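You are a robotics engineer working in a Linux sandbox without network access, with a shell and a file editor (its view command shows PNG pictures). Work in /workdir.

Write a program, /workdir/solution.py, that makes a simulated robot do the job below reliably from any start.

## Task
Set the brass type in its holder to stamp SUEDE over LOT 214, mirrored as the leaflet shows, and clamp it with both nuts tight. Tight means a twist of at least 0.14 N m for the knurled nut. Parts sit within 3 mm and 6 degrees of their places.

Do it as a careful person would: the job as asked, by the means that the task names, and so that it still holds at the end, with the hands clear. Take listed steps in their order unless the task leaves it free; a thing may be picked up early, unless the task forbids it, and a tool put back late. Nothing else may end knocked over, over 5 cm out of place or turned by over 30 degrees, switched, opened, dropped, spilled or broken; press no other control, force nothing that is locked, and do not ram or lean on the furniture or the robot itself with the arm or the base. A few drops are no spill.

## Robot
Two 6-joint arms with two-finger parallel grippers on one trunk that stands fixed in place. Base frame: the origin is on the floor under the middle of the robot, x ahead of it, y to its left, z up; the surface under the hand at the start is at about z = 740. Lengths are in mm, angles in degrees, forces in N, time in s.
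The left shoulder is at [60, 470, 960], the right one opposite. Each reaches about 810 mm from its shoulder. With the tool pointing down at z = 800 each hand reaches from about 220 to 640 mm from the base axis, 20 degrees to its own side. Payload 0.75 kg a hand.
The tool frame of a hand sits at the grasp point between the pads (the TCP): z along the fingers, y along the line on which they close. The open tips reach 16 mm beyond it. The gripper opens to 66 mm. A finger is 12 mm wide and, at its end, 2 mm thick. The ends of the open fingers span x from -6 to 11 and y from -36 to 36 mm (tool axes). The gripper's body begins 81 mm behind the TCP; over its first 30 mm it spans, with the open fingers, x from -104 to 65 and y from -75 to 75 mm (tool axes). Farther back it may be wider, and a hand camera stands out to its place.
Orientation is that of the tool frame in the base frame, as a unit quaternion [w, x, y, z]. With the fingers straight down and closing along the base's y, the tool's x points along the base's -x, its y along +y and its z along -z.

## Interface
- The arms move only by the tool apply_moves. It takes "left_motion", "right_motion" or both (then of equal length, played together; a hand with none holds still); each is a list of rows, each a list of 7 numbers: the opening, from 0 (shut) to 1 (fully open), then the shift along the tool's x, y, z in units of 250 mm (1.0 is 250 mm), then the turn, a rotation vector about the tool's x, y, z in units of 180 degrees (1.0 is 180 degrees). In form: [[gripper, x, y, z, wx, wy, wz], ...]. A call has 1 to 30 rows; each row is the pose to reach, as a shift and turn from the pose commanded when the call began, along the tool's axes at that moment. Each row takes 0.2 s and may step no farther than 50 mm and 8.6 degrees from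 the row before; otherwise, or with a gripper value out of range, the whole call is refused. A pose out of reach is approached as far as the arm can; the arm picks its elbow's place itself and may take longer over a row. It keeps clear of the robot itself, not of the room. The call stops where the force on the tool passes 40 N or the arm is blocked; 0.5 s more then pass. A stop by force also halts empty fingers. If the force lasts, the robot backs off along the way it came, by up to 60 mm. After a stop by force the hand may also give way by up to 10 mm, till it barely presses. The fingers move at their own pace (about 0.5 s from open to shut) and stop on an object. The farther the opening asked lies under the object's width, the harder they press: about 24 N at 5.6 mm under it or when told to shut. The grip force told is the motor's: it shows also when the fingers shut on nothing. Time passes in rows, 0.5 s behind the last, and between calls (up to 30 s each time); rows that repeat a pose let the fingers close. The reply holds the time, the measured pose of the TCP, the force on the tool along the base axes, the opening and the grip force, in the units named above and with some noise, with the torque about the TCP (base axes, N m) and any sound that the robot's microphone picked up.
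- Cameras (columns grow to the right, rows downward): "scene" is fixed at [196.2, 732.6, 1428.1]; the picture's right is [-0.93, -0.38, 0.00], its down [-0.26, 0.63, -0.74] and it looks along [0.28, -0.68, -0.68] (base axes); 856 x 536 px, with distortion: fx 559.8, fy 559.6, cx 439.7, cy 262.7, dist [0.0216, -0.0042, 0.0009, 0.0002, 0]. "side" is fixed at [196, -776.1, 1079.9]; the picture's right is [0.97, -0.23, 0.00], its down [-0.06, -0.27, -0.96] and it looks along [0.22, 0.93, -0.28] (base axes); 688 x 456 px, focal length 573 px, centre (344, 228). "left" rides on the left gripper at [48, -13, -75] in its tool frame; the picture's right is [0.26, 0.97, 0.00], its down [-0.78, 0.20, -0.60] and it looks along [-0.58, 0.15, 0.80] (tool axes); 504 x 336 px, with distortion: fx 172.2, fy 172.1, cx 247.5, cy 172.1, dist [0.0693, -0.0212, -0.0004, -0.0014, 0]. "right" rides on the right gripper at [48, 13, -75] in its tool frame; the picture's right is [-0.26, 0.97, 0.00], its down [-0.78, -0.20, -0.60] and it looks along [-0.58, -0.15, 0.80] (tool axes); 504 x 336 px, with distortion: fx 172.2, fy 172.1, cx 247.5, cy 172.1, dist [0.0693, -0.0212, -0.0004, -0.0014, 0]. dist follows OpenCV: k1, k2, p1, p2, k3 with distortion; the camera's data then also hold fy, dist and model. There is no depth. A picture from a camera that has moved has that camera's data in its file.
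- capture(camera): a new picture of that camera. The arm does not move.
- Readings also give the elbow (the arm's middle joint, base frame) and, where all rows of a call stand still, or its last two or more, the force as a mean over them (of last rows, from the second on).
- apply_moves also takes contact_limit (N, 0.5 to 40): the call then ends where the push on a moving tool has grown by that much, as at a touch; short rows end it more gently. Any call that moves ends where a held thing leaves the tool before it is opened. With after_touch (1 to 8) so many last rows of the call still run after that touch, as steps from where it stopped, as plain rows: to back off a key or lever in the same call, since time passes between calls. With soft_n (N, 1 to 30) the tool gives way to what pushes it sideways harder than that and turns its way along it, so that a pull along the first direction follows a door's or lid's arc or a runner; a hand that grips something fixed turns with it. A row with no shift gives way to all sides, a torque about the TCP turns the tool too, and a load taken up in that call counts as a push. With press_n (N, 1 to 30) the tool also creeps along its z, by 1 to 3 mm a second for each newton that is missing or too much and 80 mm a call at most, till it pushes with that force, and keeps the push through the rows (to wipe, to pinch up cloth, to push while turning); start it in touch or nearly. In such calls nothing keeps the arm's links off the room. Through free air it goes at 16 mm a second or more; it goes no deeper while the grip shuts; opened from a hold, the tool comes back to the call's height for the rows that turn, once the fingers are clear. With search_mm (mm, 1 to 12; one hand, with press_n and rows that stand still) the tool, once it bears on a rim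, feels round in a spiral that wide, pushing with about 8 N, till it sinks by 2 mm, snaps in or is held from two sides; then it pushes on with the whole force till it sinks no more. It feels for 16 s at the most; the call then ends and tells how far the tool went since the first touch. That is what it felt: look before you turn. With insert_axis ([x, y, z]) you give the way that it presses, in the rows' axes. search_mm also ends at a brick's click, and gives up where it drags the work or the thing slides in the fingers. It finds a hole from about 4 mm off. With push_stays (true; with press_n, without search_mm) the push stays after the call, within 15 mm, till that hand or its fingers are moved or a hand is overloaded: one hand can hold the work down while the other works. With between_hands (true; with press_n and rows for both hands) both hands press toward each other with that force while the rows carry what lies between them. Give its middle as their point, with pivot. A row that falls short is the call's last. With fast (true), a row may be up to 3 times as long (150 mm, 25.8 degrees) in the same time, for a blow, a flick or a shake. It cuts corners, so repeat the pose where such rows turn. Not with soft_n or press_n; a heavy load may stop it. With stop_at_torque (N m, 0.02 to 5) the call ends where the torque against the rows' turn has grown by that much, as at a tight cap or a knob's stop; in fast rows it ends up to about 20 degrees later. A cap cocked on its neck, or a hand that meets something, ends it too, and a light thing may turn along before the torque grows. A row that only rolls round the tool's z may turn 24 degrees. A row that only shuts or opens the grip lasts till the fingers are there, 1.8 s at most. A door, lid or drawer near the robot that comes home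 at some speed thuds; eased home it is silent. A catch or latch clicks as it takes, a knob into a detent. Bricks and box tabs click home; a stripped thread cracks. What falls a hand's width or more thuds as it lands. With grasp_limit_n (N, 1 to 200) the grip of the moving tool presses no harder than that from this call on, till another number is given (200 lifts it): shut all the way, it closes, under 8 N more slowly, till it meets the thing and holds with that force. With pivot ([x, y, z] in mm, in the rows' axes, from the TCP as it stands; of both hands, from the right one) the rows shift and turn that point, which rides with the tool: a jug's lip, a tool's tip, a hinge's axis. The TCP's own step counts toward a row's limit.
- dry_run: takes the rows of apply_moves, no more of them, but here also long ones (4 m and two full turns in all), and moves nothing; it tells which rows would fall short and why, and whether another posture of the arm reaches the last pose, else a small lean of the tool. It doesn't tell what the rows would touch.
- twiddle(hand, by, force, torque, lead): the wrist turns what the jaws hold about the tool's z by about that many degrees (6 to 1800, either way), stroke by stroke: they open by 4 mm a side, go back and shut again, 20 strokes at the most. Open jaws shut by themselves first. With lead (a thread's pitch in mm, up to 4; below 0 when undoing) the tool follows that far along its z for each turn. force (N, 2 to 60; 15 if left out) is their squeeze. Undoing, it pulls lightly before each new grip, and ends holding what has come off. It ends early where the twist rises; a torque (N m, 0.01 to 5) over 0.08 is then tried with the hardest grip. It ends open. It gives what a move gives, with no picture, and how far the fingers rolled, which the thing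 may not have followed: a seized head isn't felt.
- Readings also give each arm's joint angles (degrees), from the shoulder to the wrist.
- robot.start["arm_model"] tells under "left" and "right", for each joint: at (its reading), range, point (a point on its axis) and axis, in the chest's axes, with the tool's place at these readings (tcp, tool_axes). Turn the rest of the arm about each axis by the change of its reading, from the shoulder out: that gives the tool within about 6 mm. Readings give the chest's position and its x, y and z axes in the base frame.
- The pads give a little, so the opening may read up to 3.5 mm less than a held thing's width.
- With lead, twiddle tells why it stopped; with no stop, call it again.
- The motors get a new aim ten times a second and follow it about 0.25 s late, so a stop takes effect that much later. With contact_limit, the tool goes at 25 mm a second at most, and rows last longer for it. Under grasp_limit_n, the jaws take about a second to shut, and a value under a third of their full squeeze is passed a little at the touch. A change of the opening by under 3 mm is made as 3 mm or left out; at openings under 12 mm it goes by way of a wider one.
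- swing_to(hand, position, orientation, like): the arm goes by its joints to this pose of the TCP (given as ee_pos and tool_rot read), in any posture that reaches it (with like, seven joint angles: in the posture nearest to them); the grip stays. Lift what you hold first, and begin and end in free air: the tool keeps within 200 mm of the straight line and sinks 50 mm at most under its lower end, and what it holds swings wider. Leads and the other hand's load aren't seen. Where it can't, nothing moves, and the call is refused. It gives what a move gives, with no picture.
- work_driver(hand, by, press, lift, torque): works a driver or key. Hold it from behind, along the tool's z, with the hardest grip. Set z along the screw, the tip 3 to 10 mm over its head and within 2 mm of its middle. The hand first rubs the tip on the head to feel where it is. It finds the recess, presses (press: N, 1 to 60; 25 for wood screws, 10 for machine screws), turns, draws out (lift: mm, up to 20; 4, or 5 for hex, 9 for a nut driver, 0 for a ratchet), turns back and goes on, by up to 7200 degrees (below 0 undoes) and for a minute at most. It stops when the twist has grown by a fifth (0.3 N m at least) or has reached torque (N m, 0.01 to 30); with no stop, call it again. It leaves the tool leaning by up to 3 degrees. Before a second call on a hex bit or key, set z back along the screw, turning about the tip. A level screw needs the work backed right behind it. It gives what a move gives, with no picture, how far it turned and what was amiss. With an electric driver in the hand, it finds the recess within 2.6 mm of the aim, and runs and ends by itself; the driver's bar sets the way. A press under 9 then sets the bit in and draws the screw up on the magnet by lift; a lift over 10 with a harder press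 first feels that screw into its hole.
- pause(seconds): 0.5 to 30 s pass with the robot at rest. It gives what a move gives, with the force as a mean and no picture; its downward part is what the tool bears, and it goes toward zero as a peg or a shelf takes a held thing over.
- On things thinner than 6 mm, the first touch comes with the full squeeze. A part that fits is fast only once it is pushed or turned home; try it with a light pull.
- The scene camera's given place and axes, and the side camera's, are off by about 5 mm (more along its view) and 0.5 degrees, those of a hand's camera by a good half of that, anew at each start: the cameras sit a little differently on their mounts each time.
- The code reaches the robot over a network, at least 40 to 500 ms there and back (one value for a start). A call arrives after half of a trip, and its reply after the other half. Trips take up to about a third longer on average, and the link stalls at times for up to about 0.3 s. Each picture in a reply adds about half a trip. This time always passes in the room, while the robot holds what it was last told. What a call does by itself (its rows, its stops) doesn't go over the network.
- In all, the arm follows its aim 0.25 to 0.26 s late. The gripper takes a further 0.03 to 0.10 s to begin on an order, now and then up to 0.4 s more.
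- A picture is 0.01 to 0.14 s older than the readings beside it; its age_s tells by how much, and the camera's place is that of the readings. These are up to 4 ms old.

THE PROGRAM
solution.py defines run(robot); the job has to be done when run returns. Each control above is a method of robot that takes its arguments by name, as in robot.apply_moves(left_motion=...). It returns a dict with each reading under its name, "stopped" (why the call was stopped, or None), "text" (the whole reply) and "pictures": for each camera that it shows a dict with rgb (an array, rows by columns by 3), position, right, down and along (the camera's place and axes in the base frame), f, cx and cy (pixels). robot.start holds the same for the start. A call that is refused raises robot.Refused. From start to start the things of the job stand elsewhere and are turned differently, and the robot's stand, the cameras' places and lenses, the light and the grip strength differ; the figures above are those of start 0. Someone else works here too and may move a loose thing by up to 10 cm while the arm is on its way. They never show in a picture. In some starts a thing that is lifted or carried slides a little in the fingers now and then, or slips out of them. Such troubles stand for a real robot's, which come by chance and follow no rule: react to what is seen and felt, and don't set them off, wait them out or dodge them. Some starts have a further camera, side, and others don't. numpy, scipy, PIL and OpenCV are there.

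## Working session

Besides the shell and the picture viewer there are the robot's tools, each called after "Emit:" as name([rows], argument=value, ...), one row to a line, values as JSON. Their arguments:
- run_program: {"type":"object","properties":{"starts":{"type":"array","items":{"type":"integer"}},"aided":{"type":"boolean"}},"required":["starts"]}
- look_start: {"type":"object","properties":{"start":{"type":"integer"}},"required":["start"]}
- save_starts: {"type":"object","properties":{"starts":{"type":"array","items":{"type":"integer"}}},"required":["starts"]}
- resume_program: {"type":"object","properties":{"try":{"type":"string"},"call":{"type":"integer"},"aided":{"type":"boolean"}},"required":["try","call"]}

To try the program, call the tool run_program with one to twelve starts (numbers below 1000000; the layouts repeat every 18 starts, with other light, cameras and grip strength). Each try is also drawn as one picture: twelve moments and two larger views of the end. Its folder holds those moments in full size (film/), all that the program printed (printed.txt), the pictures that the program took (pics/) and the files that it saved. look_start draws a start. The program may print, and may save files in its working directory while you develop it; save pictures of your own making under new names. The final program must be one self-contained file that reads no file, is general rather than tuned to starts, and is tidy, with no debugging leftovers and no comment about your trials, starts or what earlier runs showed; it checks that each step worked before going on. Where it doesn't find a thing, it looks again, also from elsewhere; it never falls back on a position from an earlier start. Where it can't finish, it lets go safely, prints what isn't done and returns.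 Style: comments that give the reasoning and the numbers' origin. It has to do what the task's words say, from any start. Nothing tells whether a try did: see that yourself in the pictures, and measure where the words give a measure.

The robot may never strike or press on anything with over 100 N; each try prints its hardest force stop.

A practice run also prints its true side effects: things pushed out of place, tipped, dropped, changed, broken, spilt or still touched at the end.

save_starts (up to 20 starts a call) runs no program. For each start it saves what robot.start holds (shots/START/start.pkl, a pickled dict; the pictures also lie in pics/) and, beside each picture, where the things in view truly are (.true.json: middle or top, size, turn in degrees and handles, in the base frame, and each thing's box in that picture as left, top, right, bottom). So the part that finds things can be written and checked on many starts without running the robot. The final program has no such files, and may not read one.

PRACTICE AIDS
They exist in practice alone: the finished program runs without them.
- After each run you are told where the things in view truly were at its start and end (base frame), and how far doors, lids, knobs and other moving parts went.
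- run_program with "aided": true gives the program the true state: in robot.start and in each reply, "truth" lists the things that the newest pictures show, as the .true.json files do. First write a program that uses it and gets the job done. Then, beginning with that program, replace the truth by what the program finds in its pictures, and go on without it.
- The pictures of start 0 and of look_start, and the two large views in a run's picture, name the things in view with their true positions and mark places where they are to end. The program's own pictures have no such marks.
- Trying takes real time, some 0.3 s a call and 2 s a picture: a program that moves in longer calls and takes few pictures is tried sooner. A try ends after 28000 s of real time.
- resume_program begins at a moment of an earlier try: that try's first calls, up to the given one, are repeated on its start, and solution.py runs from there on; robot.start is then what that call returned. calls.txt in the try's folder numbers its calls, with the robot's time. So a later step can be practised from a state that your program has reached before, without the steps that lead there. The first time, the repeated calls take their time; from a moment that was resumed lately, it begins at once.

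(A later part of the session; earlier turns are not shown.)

View /workdir/o.png

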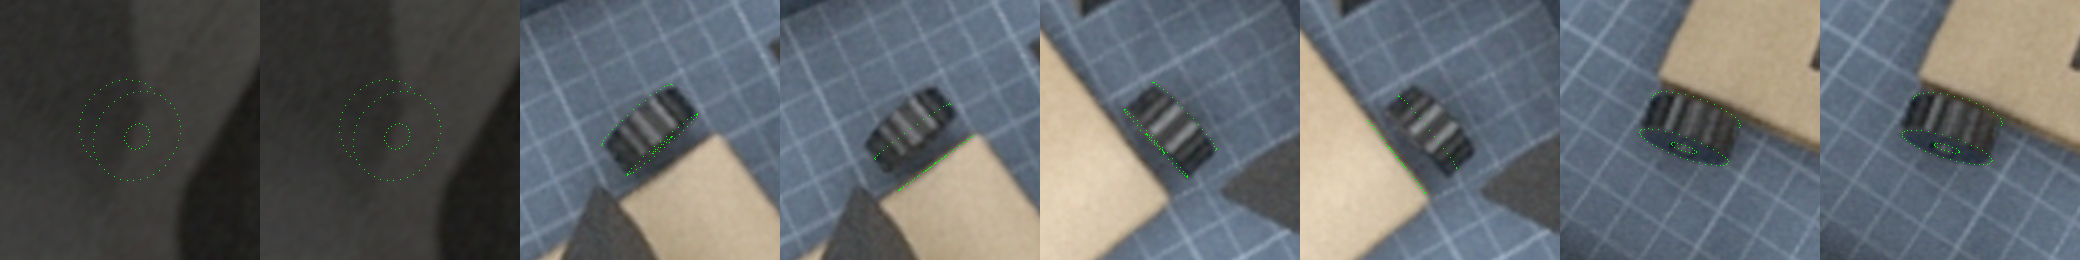

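```bash
cd /workdir && wc -l src/*.py && cat build.sh
```

```text
    93 src/10_util.py
   200 src/20_camera.py
    43 src/25_hand.py
   335 src/30_arm.py
   180 src/40_shapes.py
    56 src/45_fit.py
   204 src/50_find.py
    86 src/55_layout.py
   358 src/60_bench.py
   195 src/65_plan.py
   217 src/70_handle.py
   395 src/80_job.py
    79 src/dev.py
  2441 total
#!/bin/bash
# build.sh [exp.py ...]: development build; build.sh final: the plain program
cd /workdir
if [ "$1" = final ]; then cat src/[0-9]*.py | grep -v '# DEV$' > solution.py; else cat src/[0-9]*.py src/dev.py "$@" > solution.py; fi
python3 -m py_compile solution.py
```

```bash
cd /workdir && cat src/10_util.py src/20_camera.py src/25_hand.py src/30_arm.py
```

```text
import copy
import functools
import itertools
from typing import NamedTuple

import cv2
import numpy as np
from scipy import ndimage
from scipy.spatial import ConvexHull
from scipy.spatial.transform import Rotation

rad, deg, norm = np.radians, np.degrees, np.linalg.norm
X, Y, Z = np.eye(3)
DOWN = np.diag([-1.0, 1.0, -1.0])   # fingers down, closing along y
MAT_Z = 740.0                       # the mat's top defines the height of all that is measured


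class Trouble(Exception):
    """A step did not work out; the caller looks again and tries another way."""


class Lost(Trouble):
    """A thing is not where it was thought to be."""

    def __init__(self, thing, why="is not where it was expected"):
        super().__init__(f"the {thing.name} {why}")
        self.thing = thing


# ---------------------------------------------------------------- poses (4 x 4 matrices, mm)

def turn(vector):
    return cv2.Rodrigues(np.asarray(vector, float))[0]


def turn_of(R):
    return Rotation.from_matrix(R).as_rotvec()


def about(axis, degrees):
    return turn(np.asarray(axis, float) * rad(degrees))


def pose(p=(0, 0, 0), R=None):
    T = np.eye(4)
    T[:3, 3] = p
    if R is not None:
        T[:3, :3] = R
    return T


def inv(T):
    return pose(-T[:3, :3].T @ T[:3, 3], T[:3, :3].T)


def apply(T, points):
    return np.asarray(points, float) @ T[:3, :3].T + T[:3, 3]


def shifted(T, by):
    return pose(T[:3, 3] + by, T[:3, :3])


def between(A, B, share):
    R = turn(turn_of(B[:3, :3] @ A[:3, :3].T) * share) @ A[:3, :3]
    return pose(A[:3, 3] + share * (B[:3, 3] - A[:3, 3]), R)


def angle(A, B):
    """Degrees between the orientations of two poses."""
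    return deg(np.arccos(np.clip((np.sum(A[:3, :3] * B[:3, :3]) - 1) / 2, -1, 1)))


def tilt(T):
    return deg(np.arccos(np.clip(T[2, 2], -1, 1)))


def yaw(T):
    return deg(np.arctan2(T[1, 0] - T[0, 1], T[0, 0] + T[1, 1]))


def unit(v):
    return v / np.maximum(norm(v, axis=-1, keepdims=True), 1e-9)


def wrap(value, period):
    return (value + period / 2) % period - period / 2


def nearest_rotation(M):
    u, _, v = np.linalg.svd(M)
    return u @ v


# ---------------------------------------------------------------- pictures

MAT_COLOUR = np.array([0.82, 1.0, 1.23])    # the blue mat's r : g : b under neutral light


def white_balance(rgb):
    """Gains that give the mat, the one large blue thing in view, its neutral colour."""
    c = cv2.GaussianBlur(rgb, (0, 0), 1.5).reshape(-1, 3) + 1.0
    c = c[(c[:, 2] > 1.08 * c[:, 0]) & (c[:, 2] > 1.03 * c[:, 1]) & (c[:, 2] > 50)]
    if len(c) < 500:
        return np.ones(3)
    blueness = c[:, 2] / c[:, 0]
    c = c[blueness > np.percentile(blueness, 40)]
    return MAT_COLOUR / np.median(c / c[:, 1:2], axis=0)


def is_mat(rgb):
    r, g, b = cv2.split(cv2.GaussianBlur(rgb, (0, 0), 1.5) + 4)
    return (b > 1.22 * r) & (b > 1.09 * g) & (g > 1.08 * r) & (b > 35) & (b < 1.55 * g)


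def ramp(value, none, full):
    return np.clip((value - none) / (full - none), 0, 1)


def colour_classes(rgb):
    """How much each pixel looks like each material (0 to 1); brightness counts from the mat's."""
    mat = is_mat(rgb)
    r, g, b = cv2.split(cv2.GaussianBlur(rgb, (0, 0), 0.6) + 6)
    light = r + g + b
    light /= np.median(light[mat]) if mat.sum() > 500 else 330
    yellow, tint = (g - b) / g, np.ptp([r, g, b], axis=0) / g
    gold = ramp(yellow, 0.3, 0.42) * ramp(r / g, 0.85, 0.95) * ramp(r / g, 1.7, 1.5)
    classes = dict(
        mat=mat, gold=gold, red=ramp(r / g, 1.5, 1.9), blue=ramp(b / g, 1.33, 1.45),
        brass=np.maximum(gold, ramp(light, 0.9, 0.7) * ramp(b / r, 1.15, 1.0)),
        steel=np.maximum(ramp(light, 0.85, 0.6) * ramp(tint, 0.4, 0.25) * ramp(yellow, 0.2, 0.1),
                         ramp(light, 1.45, 1.15) * ramp(tint, 0.28, 0.16)),     # black, or gleaming
        grey=ramp(light, 0.8, 1.1) * ramp(tint, 0.28, 0.16),
        wood=ramp(light, 0.9, 1.2) * ramp(yellow, 0.08, 0.14) * ramp(r / g, 1.03, 1.08))
    return {name: (255 * share).astype(np.uint8) for name, share in classes.items()}


def sample(image, uv):
    """The image's values at pixel positions of any shape (..., 2)."""
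    flat = uv.reshape(-1, 2).astype(np.float32)
    grid = np.resize(flat, (len(flat) // 1024 + 1, 1024, 2))    # remap limits the side lengths
    out = cv2.remap(image, grid, None, cv2.INTER_LINEAR, borderMode=cv2.BORDER_REPLICATE)
    return out.reshape(-1, *image.shape[2:])[:len(flat)].reshape(uv.shape[:-1] + image.shape[2:])


class View:
    """A colour-balanced picture with the pose T of its camera."""

    def __init__(self, picture, gains):
        self.rgb = (picture["rgb"] * gains).astype(np.float32)
        self.tone = np.sqrt(self.rgb)                               # evens out dark and bright edges
        self.classes = colour_classes(self.rgb)
        axes = np.array([picture["right"], picture["down"], picture["along"]], float).T
        self.T = pose(picture["position"], nearest_rotation(axes))
        self.f = np.array([picture["f"], picture.get("fy", picture["f"])], float)
        self.c = np.array([picture["cx"], picture["cy"]]) - 0.5     # to array indices
        self.dist = np.array(picture.get("dist", np.zeros(5)), float)
        self.clear = np.ones(self.rgb.shape[:2], np.float32)        # 0 where the fingers are

    @property
    def eye(self):
        return self.T[:3, 3]

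    def pixels(self, points):
        c = (np.asarray(points, float) - self.eye) @ self.T[:3, :3]
        z = np.maximum(c[..., 2], 1e-3)
        x, y = np.clip(c[..., 0] / z, -20, 20), np.clip(c[..., 1] / z, -20, 20)
        r2 = np.minimum(x * x + y * y, 3.4)     # the lens model folds back beyond the corners
        k1, k2, p1, p2, k3 = self.dist
        g = 1 + r2 * (k1 + r2 * (k2 + r2 * k3))
        u = x * g + 2 * p1 * x * y + p2 * (r2 + 2 * x * x)
        v = y * g + 2 * p2 * x * y + p1 * (r2 + 2 * y * y)
        return np.stack([u, v], -1) * self.f + self.c

    def rays(self, uv):
        """Directions of sight in the camera's own axes."""
        K = np.array([[self.f[0], 0, self.c[0]], [0, self.f[1], self.c[1]], [0, 0, 1]])
        xy = cv2.undistortPointsIter(np.asarray(uv, float).reshape(-1, 1, 2), K, self.dist,
                                     None, None, (cv2.TERM_CRITERIA_COUNT, 20, 0))
        return np.c_[xy[:, 0], np.ones(len(xy))]

    def sees(self, uv):
        height, width = self.clear.shape
        inside = (uv > 2).all(-1) & (uv[..., 0] < width - 3) & (uv[..., 1] < height - 3)
        return inside & (sample(self.clear, uv) > 0.99)

    def without(self, solids):
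        """The same view, less what the convex solids (each given by its corners) cover."""
        hidden = np.zeros(self.clear.shape, np.uint8)
        for corners in solids:
            corners = corners[(corners - self.eye) @ self.T[:3, 2] > 4]
            if len(corners) > 2:
                cv2.fillConvexPoly(hidden, cv2.convexHull(self.pixels(corners).astype(np.int32)), 1)
        view = copy.copy(self)
        view.clear = self.clear * (1 - cv2.dilate(hidden, np.ones((3, 3))))
        return view


def grid_ridges(view):
    """Sub-pixel points on the mat's light lines: position, normal and strength."""
    grey = np.log(view.rgb @ np.float32([0.4, 0.4, 0.2]) + 8)
    x, sigma = np.arange(-5.0, 6), 1.15
    bell = np.exp(-x * x / 2 / sigma ** 2)
    bell /= bell.sum()
    second = (x * x / sigma ** 4 - 1 / sigma ** 2) * bell
    kernels = bell, x / sigma ** 2 * bell, second - second.sum() * bell
    gx, gy, gxx, gyy, gxy = (cv2.sepFilter2D(grey, -1, kernels[i], kernels[j])
                             for i, j in ((1, 0), (0, 1), (2, 0), (0, 2), (1, 1)))
    mean, spread = (gxx + gyy) / 2, np.hypot((gxx - gyy) / 2, gxy)
    strength = np.maximum(spread - mean, 1e-6)
    keep = ndimage.minimum_filter(is_mat(view.rgb) & (view.clear > 0), 5, mode="constant")
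    a = 0.5 * np.arctan2(cv2.GaussianBlur(-2 * gxy * strength * keep, (0, 0), 1.2),
                         cv2.GaussianBlur((gyy - gxx) * strength * keep, (0, 0), 1.2))
    normal = np.stack([np.cos(a), np.sin(a)], -1)
    offset = normal * ((gx * normal[..., 0] + gy * normal[..., 1]) / strength)[..., None]
    keep &= (strength > 0.012) & (abs(offset) < 0.6).all(-1) & (abs(mean + spread) < 0.4 * strength)
    return np.argwhere(keep)[:, ::-1] + offset[keep], normal[keep], strength[keep]


def locate_on_grid(view, rough):
    """The camera's true pose from the mat's 10 mm grid, or None.

    Every fifth line is bolder, so x and y are known modulo 50 mm. With `rough`, view.T may be
    off by several degrees and 15 mm; else by about a degree and 3 mm.
    """
    uv, normal, strength = grid_ridges(view)
    if len(uv) < 400:
        return None
    R, height = view.T[:3, :3], view.eye[2] - MAT_Z
    ray = view.rays(uv)
    keep = (unit(ray) @ R[2] < -0.45) & (norm(ray[:, :2], axis=1) < 1.5)
    if keep.sum() < 400:
        return None
    uv, normal, strength, ray = uv[keep], normal[keep], strength[keep], ray[keep]
    across = view.rays(uv + normal)
    plane = unit(np.cross(ray, view.rays(uv + normal[:, ::-1] * [-1, 1])))

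    # Each line lies along x or y, which gives a first orientation and tells the two apart.
    for _ in range(25 if rough else 1):
        n = plane @ R.T
        along = (abs(n[:, 1]) < abs(n[:, 0])).astype(int)
        skew = n[np.arange(len(n)), along]
        if rough:
            J, w = np.cross(n, np.eye(3)[along]), strength ** 2 / (1 + (skew / 0.2) ** 2) ** 2
            R = turn(-np.linalg.solve((J.T * w) @ J + 1e-9 * np.eye(3), J.T @ (w * skew))) @ R
    axis, rows, straight = 1 - along, np.arange(len(uv)), abs(skew) < 0.25

    # Height and phase are the strongest 10 mm period in the patch that shows both families best.
    d = ray @ R.T
    slope, ground = d[rows, axis] / -d[:, 2], d[:, :2] / -d[:, 2:] * height
    w = straight * strength * unit(d)[:, 2] ** 2
    seeds = ground[::25]
    support = [np.exp(-((seeds[:, None] - ground[axis == a]) ** 2).sum(2) / 2450) @ w[axis == a]
               for a in (0, 1)]
    distance = norm(ground - seeds[np.argmax(np.minimum(*support))], axis=1)
    w = w * np.exp(-distance ** 2 / 3200)
    heights = height + np.linspace(-1, 1, 101) * (25 if rough else 5)
    waves = np.array([np.exp(0.2j * np.pi * np.outer(heights, slope[axis == a])) @ w[axis == a]
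                      for a in (0, 1)])
    best = np.argmax(abs(waves).sum(0))
    eye = np.r_[-np.angle(waves[:, best]) * 5 / np.pi, heights[best]]

    # Gauss-Newton on the distances to the nearest lines, growing outward from that patch.
    for radius, scale in ((40, 2), (40, 1.5), (50, 1), (65, 1), (80, 0.8), (100, 0.8), (130, 0.7),
                          (170, 0.6), (250, 0.5), (400, 0.5), (400, 0.4), (400, 0.4)):
        d, d_across = ray @ R.T, across @ R.T
        slope = d[rows, axis] / -d[:, 2]
        mm_per_px = abs(eye[2] * (d_across[rows, axis] / -d_across[:, 2] - slope)) + 1e-6
        place = eye[axis] + eye[2] * slope
        line = np.round(place / 10)
        miss = (place - 10 * line) / mm_per_px
        gradient = (np.eye(3)[axis] + slope[:, None] * Z) * eye[2] / -d[:, 2:]
        J = np.c_[axis == 0, axis == 1, slope, np.cross(d, gradient)] / mm_per_px[:, None]
        usable = straight & (mm_per_px < 2)
        w = usable * (distance < radius) * np.minimum(strength / np.median(strength), 2)
        w = w / (1 + (miss / scale) ** 2) ** 2
        H = (J.T * w) @ J + np.diag([1e-3] * 3 + [1e3] * 3)
        step = -np.linalg.solve(H, J.T @ (w * miss))
        eye, R = eye + step[:3], turn(step[3:]) @ R
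    fits = usable & (abs(miss) < 0.5)
    if (fits.sum() < 400 or strength[fits].sum() < 0.8 * strength[usable].sum()
            or 0.3 * np.sqrt(np.diag(np.linalg.inv(H))[:3]).max() > 0.3):
        return None
    if not rough:
        return pose(np.r_[view.eye[:2] + wrap(eye[:2] - view.eye[:2], 10), MAT_Z + eye[2]], R)
    for a in (0, 1):
        groups = [strength[fits & (axis == a) & (line % 5 == k)] for k in range(5)]
        bold = np.array([g.mean() if len(g) > 10 else 0 for g in groups])
        if bold.min() == 0 or bold.max() < 1.15 * np.sort(bold)[-2]:
            return None
        eye[a] -= 10 * np.argmax(bold)
    return pose(eye + MAT_Z * Z, R)



# ---------------------------------------------------------------- the hand's shape

TIP = 16.0          # the fingertips lie this far beyond the TCP
PAD_X = 3.3         # and the middle of their 11.5 mm width this far along the tool's x


def finger_points(gap, heights, across=4):
    """Points on both fingers (side, height over the tip, ...), as measured by touch and camera.

    A finger is a wedge that grows wider and thicker from its tip; its inner face leans outward.
    """
    d = np.asarray(heights, float)[:, None, None]
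    x = PAD_X - 0.04 * d + np.linspace(-1, 1, across)[:, None] * (5.75 + 0.29 * d)
    y = gap / 2 + np.concatenate([0.075 * d, np.minimum(2 + 0.42 * d, 31)], -1)
    points = np.stack(np.broadcast_arrays(x, y, TIP - d), -1).reshape(len(d), -1, 3)
    return np.array([points, points * [1, -1, 1]])


def finger_solids(tool, gap):
    slices = apply(tool, finger_points(gap, np.r_[-0.7, 4:82:4], 6))
    return [np.vstack(pair) for finger in slices for pair in zip(finger, finger[1:])]


def box_points(x0, x1, y0, y1, z0, z1, spacing=14):
    """Points on a box's lower face and up its corners."""
    x, y, z = (np.linspace(a, b, int((b - a) / spacing) + 2) for a, b in ((x0, x1), (y0, y1), (z0, z1)))
    return np.array([p for p in itertools.product(x, y, z)
                     if p[2] == z1 or (p[0] in (x0, x1) and p[1] in (y0, y1))])


# Rail, motor, camera and wrist, as the other hand's camera shows them.
PALM = np.vstack([box_points(-40, 28, -80, 80, -112, -67), box_points(-106, -38, -28, 28, -135, -81),
                  box_points(26, 65, -28, 28, -95, -60), box_points(-40, 40, -40, 40, -230, -112, 40)])
PALM_CORNERS = PALM[ConvexHull(PALM).vertices]


def hand_points(gap):
    """Points on the hand, and how much more room than the fingertips each should be given."""
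    fingers = finger_points(gap, [0, 2, 4, 6, 8, 10, 12, 15, 18, 22, 27, 33, 40, 48, 58, 70]).reshape(-1, 3)
    points = np.vstack([fingers, PALM])
    return points, np.clip((-10 - points[:, 2]) / 10, 0, 6)

# ---------------------------------------------------------------- the arm

# From arm_model: upper arm (300 mm long, cranked by 59.55), forearm, wrist to TCP.
UPPER, CRANK, FOREARM, HAND = 305.85, np.arctan2(59.55, 300), 300.0, 199.8
# Joints: heading, shoulder, elbow, forearm roll, wrist pitch, wrist roll. These limits stay
# inside the real ones, and off the stretched elbow and the straight wrist.
LOWEST, HIGHEST = rad([-150, -40, 29, -100, 14, -168]), rad([150, 67.5, 165, 100, 120, 168])
OPEN = 66.0
TRUNK_X = 180.0     # by dry_run, the robot keeps its hands ahead of x = 171 at the most
# Small turns, the smallest first.
TWISTS = np.array([turn(v) for v in sorted(rad(list(itertools.product(np.arange(-3, 4) * 0.6, repeat=3))), key=norm)])
< truncated lines 349-387 >
....68 * level + hand
    return np.stack([0 * q1, 6.0 * np.sin(q1 + CRANK) + elbow, elbow,
                     -0.79 * level * np.sin(q3) * np.sin(q4),
                     0.79 * (level * np.cos(q3) * np.cos(q4) - steep * np.sin(q4)), 0 * q1], -1)


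class Arm:
    """One arm with its camera. Poses are true ones, in the frame of the mat's grid.

    The readings differ from the truth by joint offsets, wrist sag, the camera's seat and the
    grid's phase; all are fitted to the camera poses that the grid gives.
    """

    # Unknowns and their expected sizes: 6 joint offsets, wrist sag (per N m), the camera's
    # turn and shift on its seat, the shoulder's shift against the grid.
    SPREAD = np.r_[rad([0.7, 0.5, 0.5, 3, 3, 3, 0.1, 0.3, 0.3, 0.3]), 3.5, 3.5, 3.5, 30, 30, 1.5]
    TYPICAL = np.r_[np.zeros(6), rad(-0.2), np.zeros(9)]

    def __init__(self, robot, name):
        self.robot, self.name = robot, name
        self.side = 1.0 if name == "left" else -1.0
        start = robot.start
        model, chest = start["arm_model"][name], np.array(start["chest position"], float)
        self.shoulder = np.round(chest) + model["point"][1]
        self.gains = white_balance(start["pictures"][name]["rgb"])
        # The camera's nominal seat, as the robot's description gives it.
        right, along = [0.2561 * self.side, 0.9667, 0], [-0.5768, 0.153 * self.side, 0.8024]
        self.seat = pose([48.1, -12.8 * self.side, -74.2],
                         nearest_rotation(np.array([right, np.cross(along, right), along]).T))
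        self.fit, self.sightings = self.TYPICAL.copy(), []
        self.drift = np.zeros(3)        # what the last close picture left unexplained
        self.bias = np.zeros((2, 6))    # learnt corrections of the friction band's two edges
        self.trim = np.zeros(3)         # a further shift of the aim, learnt at one place
        self.opening = OPEN
        self.take(start)
        self.command = self.nominal(self.q - self.band(self.q).mean(0))

    # ---- kinematics and calibration

    def nominal(self, q):
        return joint_frames(self.shoulder, q)[0]

    def joint_errors(self, q):
        return self.fit[:6] + self.fit[6] * weight_torques(q) * [0, 0, 0, 1, 1, 0]

    def tool_at(self, q):
        return shifted(self.nominal(q + self.joint_errors(q)), self.fit[13:] + self.drift)

    @property
    def tool(self):
        return self.tool_at(self.q)

    @property
    def camera(self):
        """The camera's true pose in the tool frame."""
        return pose(self.seat[:3, 3] + self.fit[10:13], turn(self.fit[7:10]) @ self.seat[:3, :3])

    def joints_for(self, T):
        q = solve_joints(self.shoulder + self.fit[13:] + self.drift, T)
        return q - self.joint_errors(q)

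    def slack(self, T):
        """Degrees left to the nearest joint limit at tool poses T; negative if out of reach.

        The trunk is a limit too; 3 mm from it count as a degree.
        """
        q = self.joints_for(T)
        ahead = (T[..., 0, :3] @ PALM_CORNERS.T).min(-1) + T[..., 0, 3] - self.fit[13] - TRUNK_X
        return np.nan_to_num(np.minimum(deg(np.minimum(q - LOWEST, HIGHEST - q).min(-1)), ahead / 3), nan=-99)

    def calibrate(self):
        """Robust least squares over the sightings, to about 0.3 mm and 0.1 degrees each."""
        self.drift = np.zeros(3)
        precision = np.r_[np.full(3, 1 / 0.3), np.full(3, 1 / rad(0.1))]
        for scale in (1e3, 10, 4, 3) if len(self.sightings) < 12 else (3,):
            H, g = np.diag(self.SPREAD ** -2), (self.TYPICAL - self.fit) / self.SPREAD ** 2
            for q, seen in self.sightings:
                T, axes, points = joint_frames(self.shoulder + self.fit[13:], q + self.joint_errors(q))
                C, J = T @ self.camera, np.zeros((6, 16))
                J[:, :6] = np.c_[np.cross(axes, C[:3, 3] - points), axes].T
                J[:, 6] = J[:, 3:5] @ weight_torques(q)[3:5]
                J[3:, 7:10] = J[:3, 10:13] = T[:3, :3]
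                J[:3, 13:] = np.eye(3)
                miss = np.r_[wrap(seen[:3, 3] - C[:3, 3], 50), turn_of(seen[:3, :3] @ C[:3, :3].T)]
                J, miss = J * precision[:, None], miss * precision
                w = 1 / (1 + miss @ miss / 6 / scale ** 2)
                H, g = H + w * J.T @ J, g + w * J.T @ miss
            self.fit = self.fit + np.linalg.solve(H, g)

    def look(self):
        """Takes a picture, locates it on the grid if it can, and learns from that."""
        view = View(self.robot.capture(camera=self.name)["pictures"][self.name], self.gains)
        self.q = solve_joints(self.shoulder, view.T @ inv(self.seat))
        view.q, view.arm = self.q, self
        view.T = self.tool @ self.camera
        view = view.without(finger_solids(self.tool, self.gap))
        rough = len(self.sightings) < 6
        view.located = locate_on_grid(view, rough)
        if view.located is not None:
            self.sightings.append((self.q, view.located))
            while len(self.sightings) > 40:     # the fit needs varied postures: thin out the most alike
                qs = np.array([q for q, _ in self.sightings])
                del self.sightings[(norm(qs[:, None] - qs, axis=-1) + 99 * np.tri(len(qs))).min(1).argmin()]
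            self.calibrate()
        self.place(view)
        self.drift = self.drift + (view.T @ inv(self.camera) - self.tool)[:3, 3]
        return view

    def place(self, view):
        """Gives the view its best known pose."""
        view.T = self.tool_at(view.q) @ self.camera
        if view.located is not None:
            view.T = pose(view.eye + wrap(view.located[:3, 3] - view.eye, 50), view.located[:3, :3])

    # ---- readings

    def take(self, reply):
        """Joint angles come in steps of 0.1 degrees; the finer TCP reading sharpens them."""
        self.reply = reply
        self.gap = reply[self.name + "_finger_gap"]
        q = rad(np.delete(reply[self.name + "_joint angles"], 2)) * np.where(
            [1, 0, 0, 1, 0, 1], -self.side, 1)
        T, axes, points = joint_frames(self.shoulder, q)
        w, x, y, z = reply[self.name + "_tool_rot"]
        miss = np.r_[reply[self.name + "_ee_pos"] - T[:3, 3],
                     turn_of(Rotation.from_quat([x, y, z, w]).as_matrix() @ T[:3, :3].T)]
        precision = np.r_[np.full(3, rad(0.04) / 0.05), np.ones(3)]
        J = np.c_[np.cross(axes, T[:3, 3] - points), axes].T * precision[:, None]
        self.q = q + np.linalg.solve(J.T @ J + np.eye(6), J.T @ (miss * precision))

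    # ---- motion

    def band(self, q):
        """Where each joint rests against its aim after rising and after falling.

        Friction and sag both grow with the load; the figures (degrees, and degrees per N m)
        are a line fit to the readings after free moves.
        """
        load = weight_torques(q)
        return self.bias + rad([[-0.17, -0.51, -0.57, -0.11, -0.17, -0.2]
                                + load * [0, 0.11, 0.18, 0.65, 0.4, 0],
                                [0.15, 0.51, 0.36, 0.14, 0.2, 0.14]
                                + load * [0, 0.28, 0.11, 0.65, 0.4, 0]])

    def aim_for(self, q, way):
        """The command that brings the joints to q, `way` being +1, -1 or 0 (at ease) for each."""
        low, high = self.band(q)
        return shifted(self.nominal(q - (low + high) / 2 + way * (high - low) / 2), self.trim)

    def send(self, commands, opening=None, hold=0, turning=8.2, touching=False, **options):
        """Plays commanded poses as rows, splitting those that step too far.

        Friction alone reads as up to 35 N in a stretched arm. So where a touch is expected, a
        stop on force is no fault, and the caller judges by where the tool has got to.
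        """
        if opening is not None:
            self.opening = float(np.clip(opening, 0, OPEN))
        rows, last = [], self.command
        for T in commands:
            parts = int(max(norm(T[:3, 3] - last[:3, 3]) / 48, angle(T, last) / turning)) + 1
            rows += [between(last, T, (k + 1) / parts) for k in range(parts)]
            last = T
        rows += [last] * hold
        for first in range(0, len(rows), 30):
            steps = [inv(self.command) @ T for T in rows[first:first + 30]]
            motion = np.round([[self.opening / OPEN, *T[:3, 3] / 250, *turn_of(T[:3, :3]) / np.pi]
                               for T in steps], 4)
            self.take(self.robot.apply_moves(**{self.name + "_motion": motion.tolist()}, **options))
            self.command = self.command @ pose(motion[-1, 1:4] * 250, turn(motion[-1, 4:] * np.pi))
            if self.reply["stopped"] or "out of reach" in self.reply["text"]:
                # The robot has changed the command to the pose that holds the arm where it is.
                # After a stop, that lies about three quarters of the sag over the reading.
                share = 0.75 if self.reply["stopped"] else 1
                self.command = between(self.nominal(self.q), self.aim_for(self.q, 0), share)
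                if touching and "force" in (self.reply["stopped"] or ""):
                    say('  force stop')  # DEV
                    return
                raise Trouble(f"the {self.name} arm was stopped: {self.reply['stopped'] or 'out of reach'}")

    def follow(self, path, opening=None, ease=True, learning=0.35, **options):
        """Goes through joint positions, one a row, leading each joint by its friction.

        With `ease` the aim ends in the middle of the friction band, where nothing creeps, but
        that last step jolts a stretched arm by millimetres. The band is corrected by a share
        (`learning`) of the miss; 0 suits moves into contact.
        """
        if learning:
            self.trim = np.zeros(3)
        path = np.vstack([self.q, path])
        if np.isnan(path).any():
            raise Trouble("a straight move leaves the arm's reach")
        ways = np.clip(np.diff(path, axis=0) / rad(0.04), -1, 1)
        commands = [self.aim_for(q, way) for q, way in zip(path, [ways[0], *ways])]
        if ease:
            commands += [commands[-1], commands[-1], self.aim_for(path[-1], 0)]
        self.send(commands, opening, touching=not learning, **options)
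        miss = self.q - path[-1]
        if learning and abs(miss).max() > rad(3):       # free moves end within a degree
            raise Trouble(f"the {self.name} arm did not get where it was sent")
        last_run = (np.diff(path, axis=0)[::-1] * np.cumprod(ways[::-1] * ways[-1] > 0, axis=0)).sum(0)
        way = ways[-1] * (abs(last_run) > rad(0.25))
        self.bias += learning * miss.clip(-rad(1), rad(1)) * abs(way) * np.where([way > 0, way < 0], 1, 0.55)

    def swing_path(self, start, end):
        """A straight line in joint space, at up to 35 mm and 7 degrees a row."""
        way = norm((self.tool_at(start) - self.tool_at(end))[:3, 3])
        rows = int(max(way / 35, deg(abs(end - start)).max() / 7)) + 1
        return start + np.outer(np.r_[np.arange(1, rows) / rows, 1 - 0.2 / rows, 1], end - start)

    def line_path(self, start, end, step):
        """A straight line between tool poses, at `step` mm a row; NaN where out of reach."""
        rows = int(max(norm((end - start)[:3, 3]) / step, angle(start, end) / 5)) + 1
        return self.joints_for(np.array([between(start, end, (k + 1) / rows) for k in range(rows)]))

    def swing(self, q, opening=None, **options):
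        self.follow(self.swing_path(self.q, q), opening, **options)

    def line(self, T, opening=None, step=12.0, **options):
        self.follow(self.line_path(self.tool, T, step), opening, **options)

    def nudge(self, T, step=2.0):
        """A short, slow line that may end in contact."""
        self.line(T, step=step, ease=False, learning=0)

    def approach(self, T, back, learning=0, **options):
        """Comes to T in a straight line from T shifted by `back`, with every joint moving.

        A joint that stands still is anywhere in its friction band, but one that moves is at the
        band's edge. So the tool also turns by a degree or two about the TCP on its way.
        """
        starts = np.tile(shifted(T, back), (len(TWISTS), 1, 1))
        starts[:, :3, :3] = TWISTS @ T[:3, :3]
        runs = deg(self.joints_for(T) - self.joints_for(starts))
        start = starts[np.argmax(np.nan_to_num(abs(runs) / [0.4, 0.5, 0.8, 0.8, 0.8, 0.8]).min(1).clip(0, 1))]
        shares = np.r_[0, np.linspace(0, 1, 5 + int(norm(back) / 10))]
        self.follow(np.vstack([self.line_path(self.tool, start, 12),
                               self.joints_for(np.array([between(start, T, s) for s in shares]))]),
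                    ease=False, learning=learning, **options)

    def settle(self, T, back, sideways, height, against=0 * Z, **options):
        """Repeats a short approach, which scatters by about 0.7 mm, until the TCP is close to T's.

        The aim is trimmed by the mean miss. A miss along `against` is meant, and doesn't count.
        """
        for tries in range(14):
            self.approach(T, back, **options)
            miss = (self.tool - T)[:3, 3]
            miss -= against * (miss @ against)
            allowance = 1 + 0.2 * max(tries - 3, 0)
            if norm(miss[:2]) < sideways * allowance and abs(miss[2]) < height * allowance:
                return
            if norm(miss) > 9:
                break
            self.trim = (self.trim - miss / (tries + 1.7)).clip(-5, 5)
        raise Trouble(f"the {self.name} arm does not get to its place")

    def grip(self, opening):
        for _ in range(3):              # a stop on force halts the fingers too
            self.send([], opening, hold=4, touching=True)
            if not self.reply["stopped"]:
                return
        raise Trouble(f"the {self.name} hand is jammed")

    def spin(self, degrees, **options):
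        """Rolls the wrist alone, so that the tool's axis stays where it is."""
        parts = int(abs(degrees) / 160) + 1
        for _ in range(parts):
            self.send([self.command @ pose(R=about(Z, degrees / parts))], turning=22, **options)

    @property
    def twist(self):
        """The torque (N m) against a forward spin. It is the roll motor's alone, so only that
        joint's friction is in it: 0.03 on average, scattering by 0.045 from move to move."""
        return -np.dot(self.reply[self.name + "_moment"], self.nominal(self.q)[:3, 2])

    def resync(self):
        """In free air: an absolute move, after which the commanded pose is known again."""
        self.trim = np.zeros(3)
        T = self.aim_for(self.q, 0)
        x, y, z, w = Rotation.from_matrix(T[:3, :3]).as_quat().tolist()
        self.take(self.robot.swing_to(hand=self.name, position=T[:3, 3].tolist(),
                                      orientation=[w, x, y, z],
                                      like=self.reply[self.name + "_joint angles"]))
        self.command = T
```

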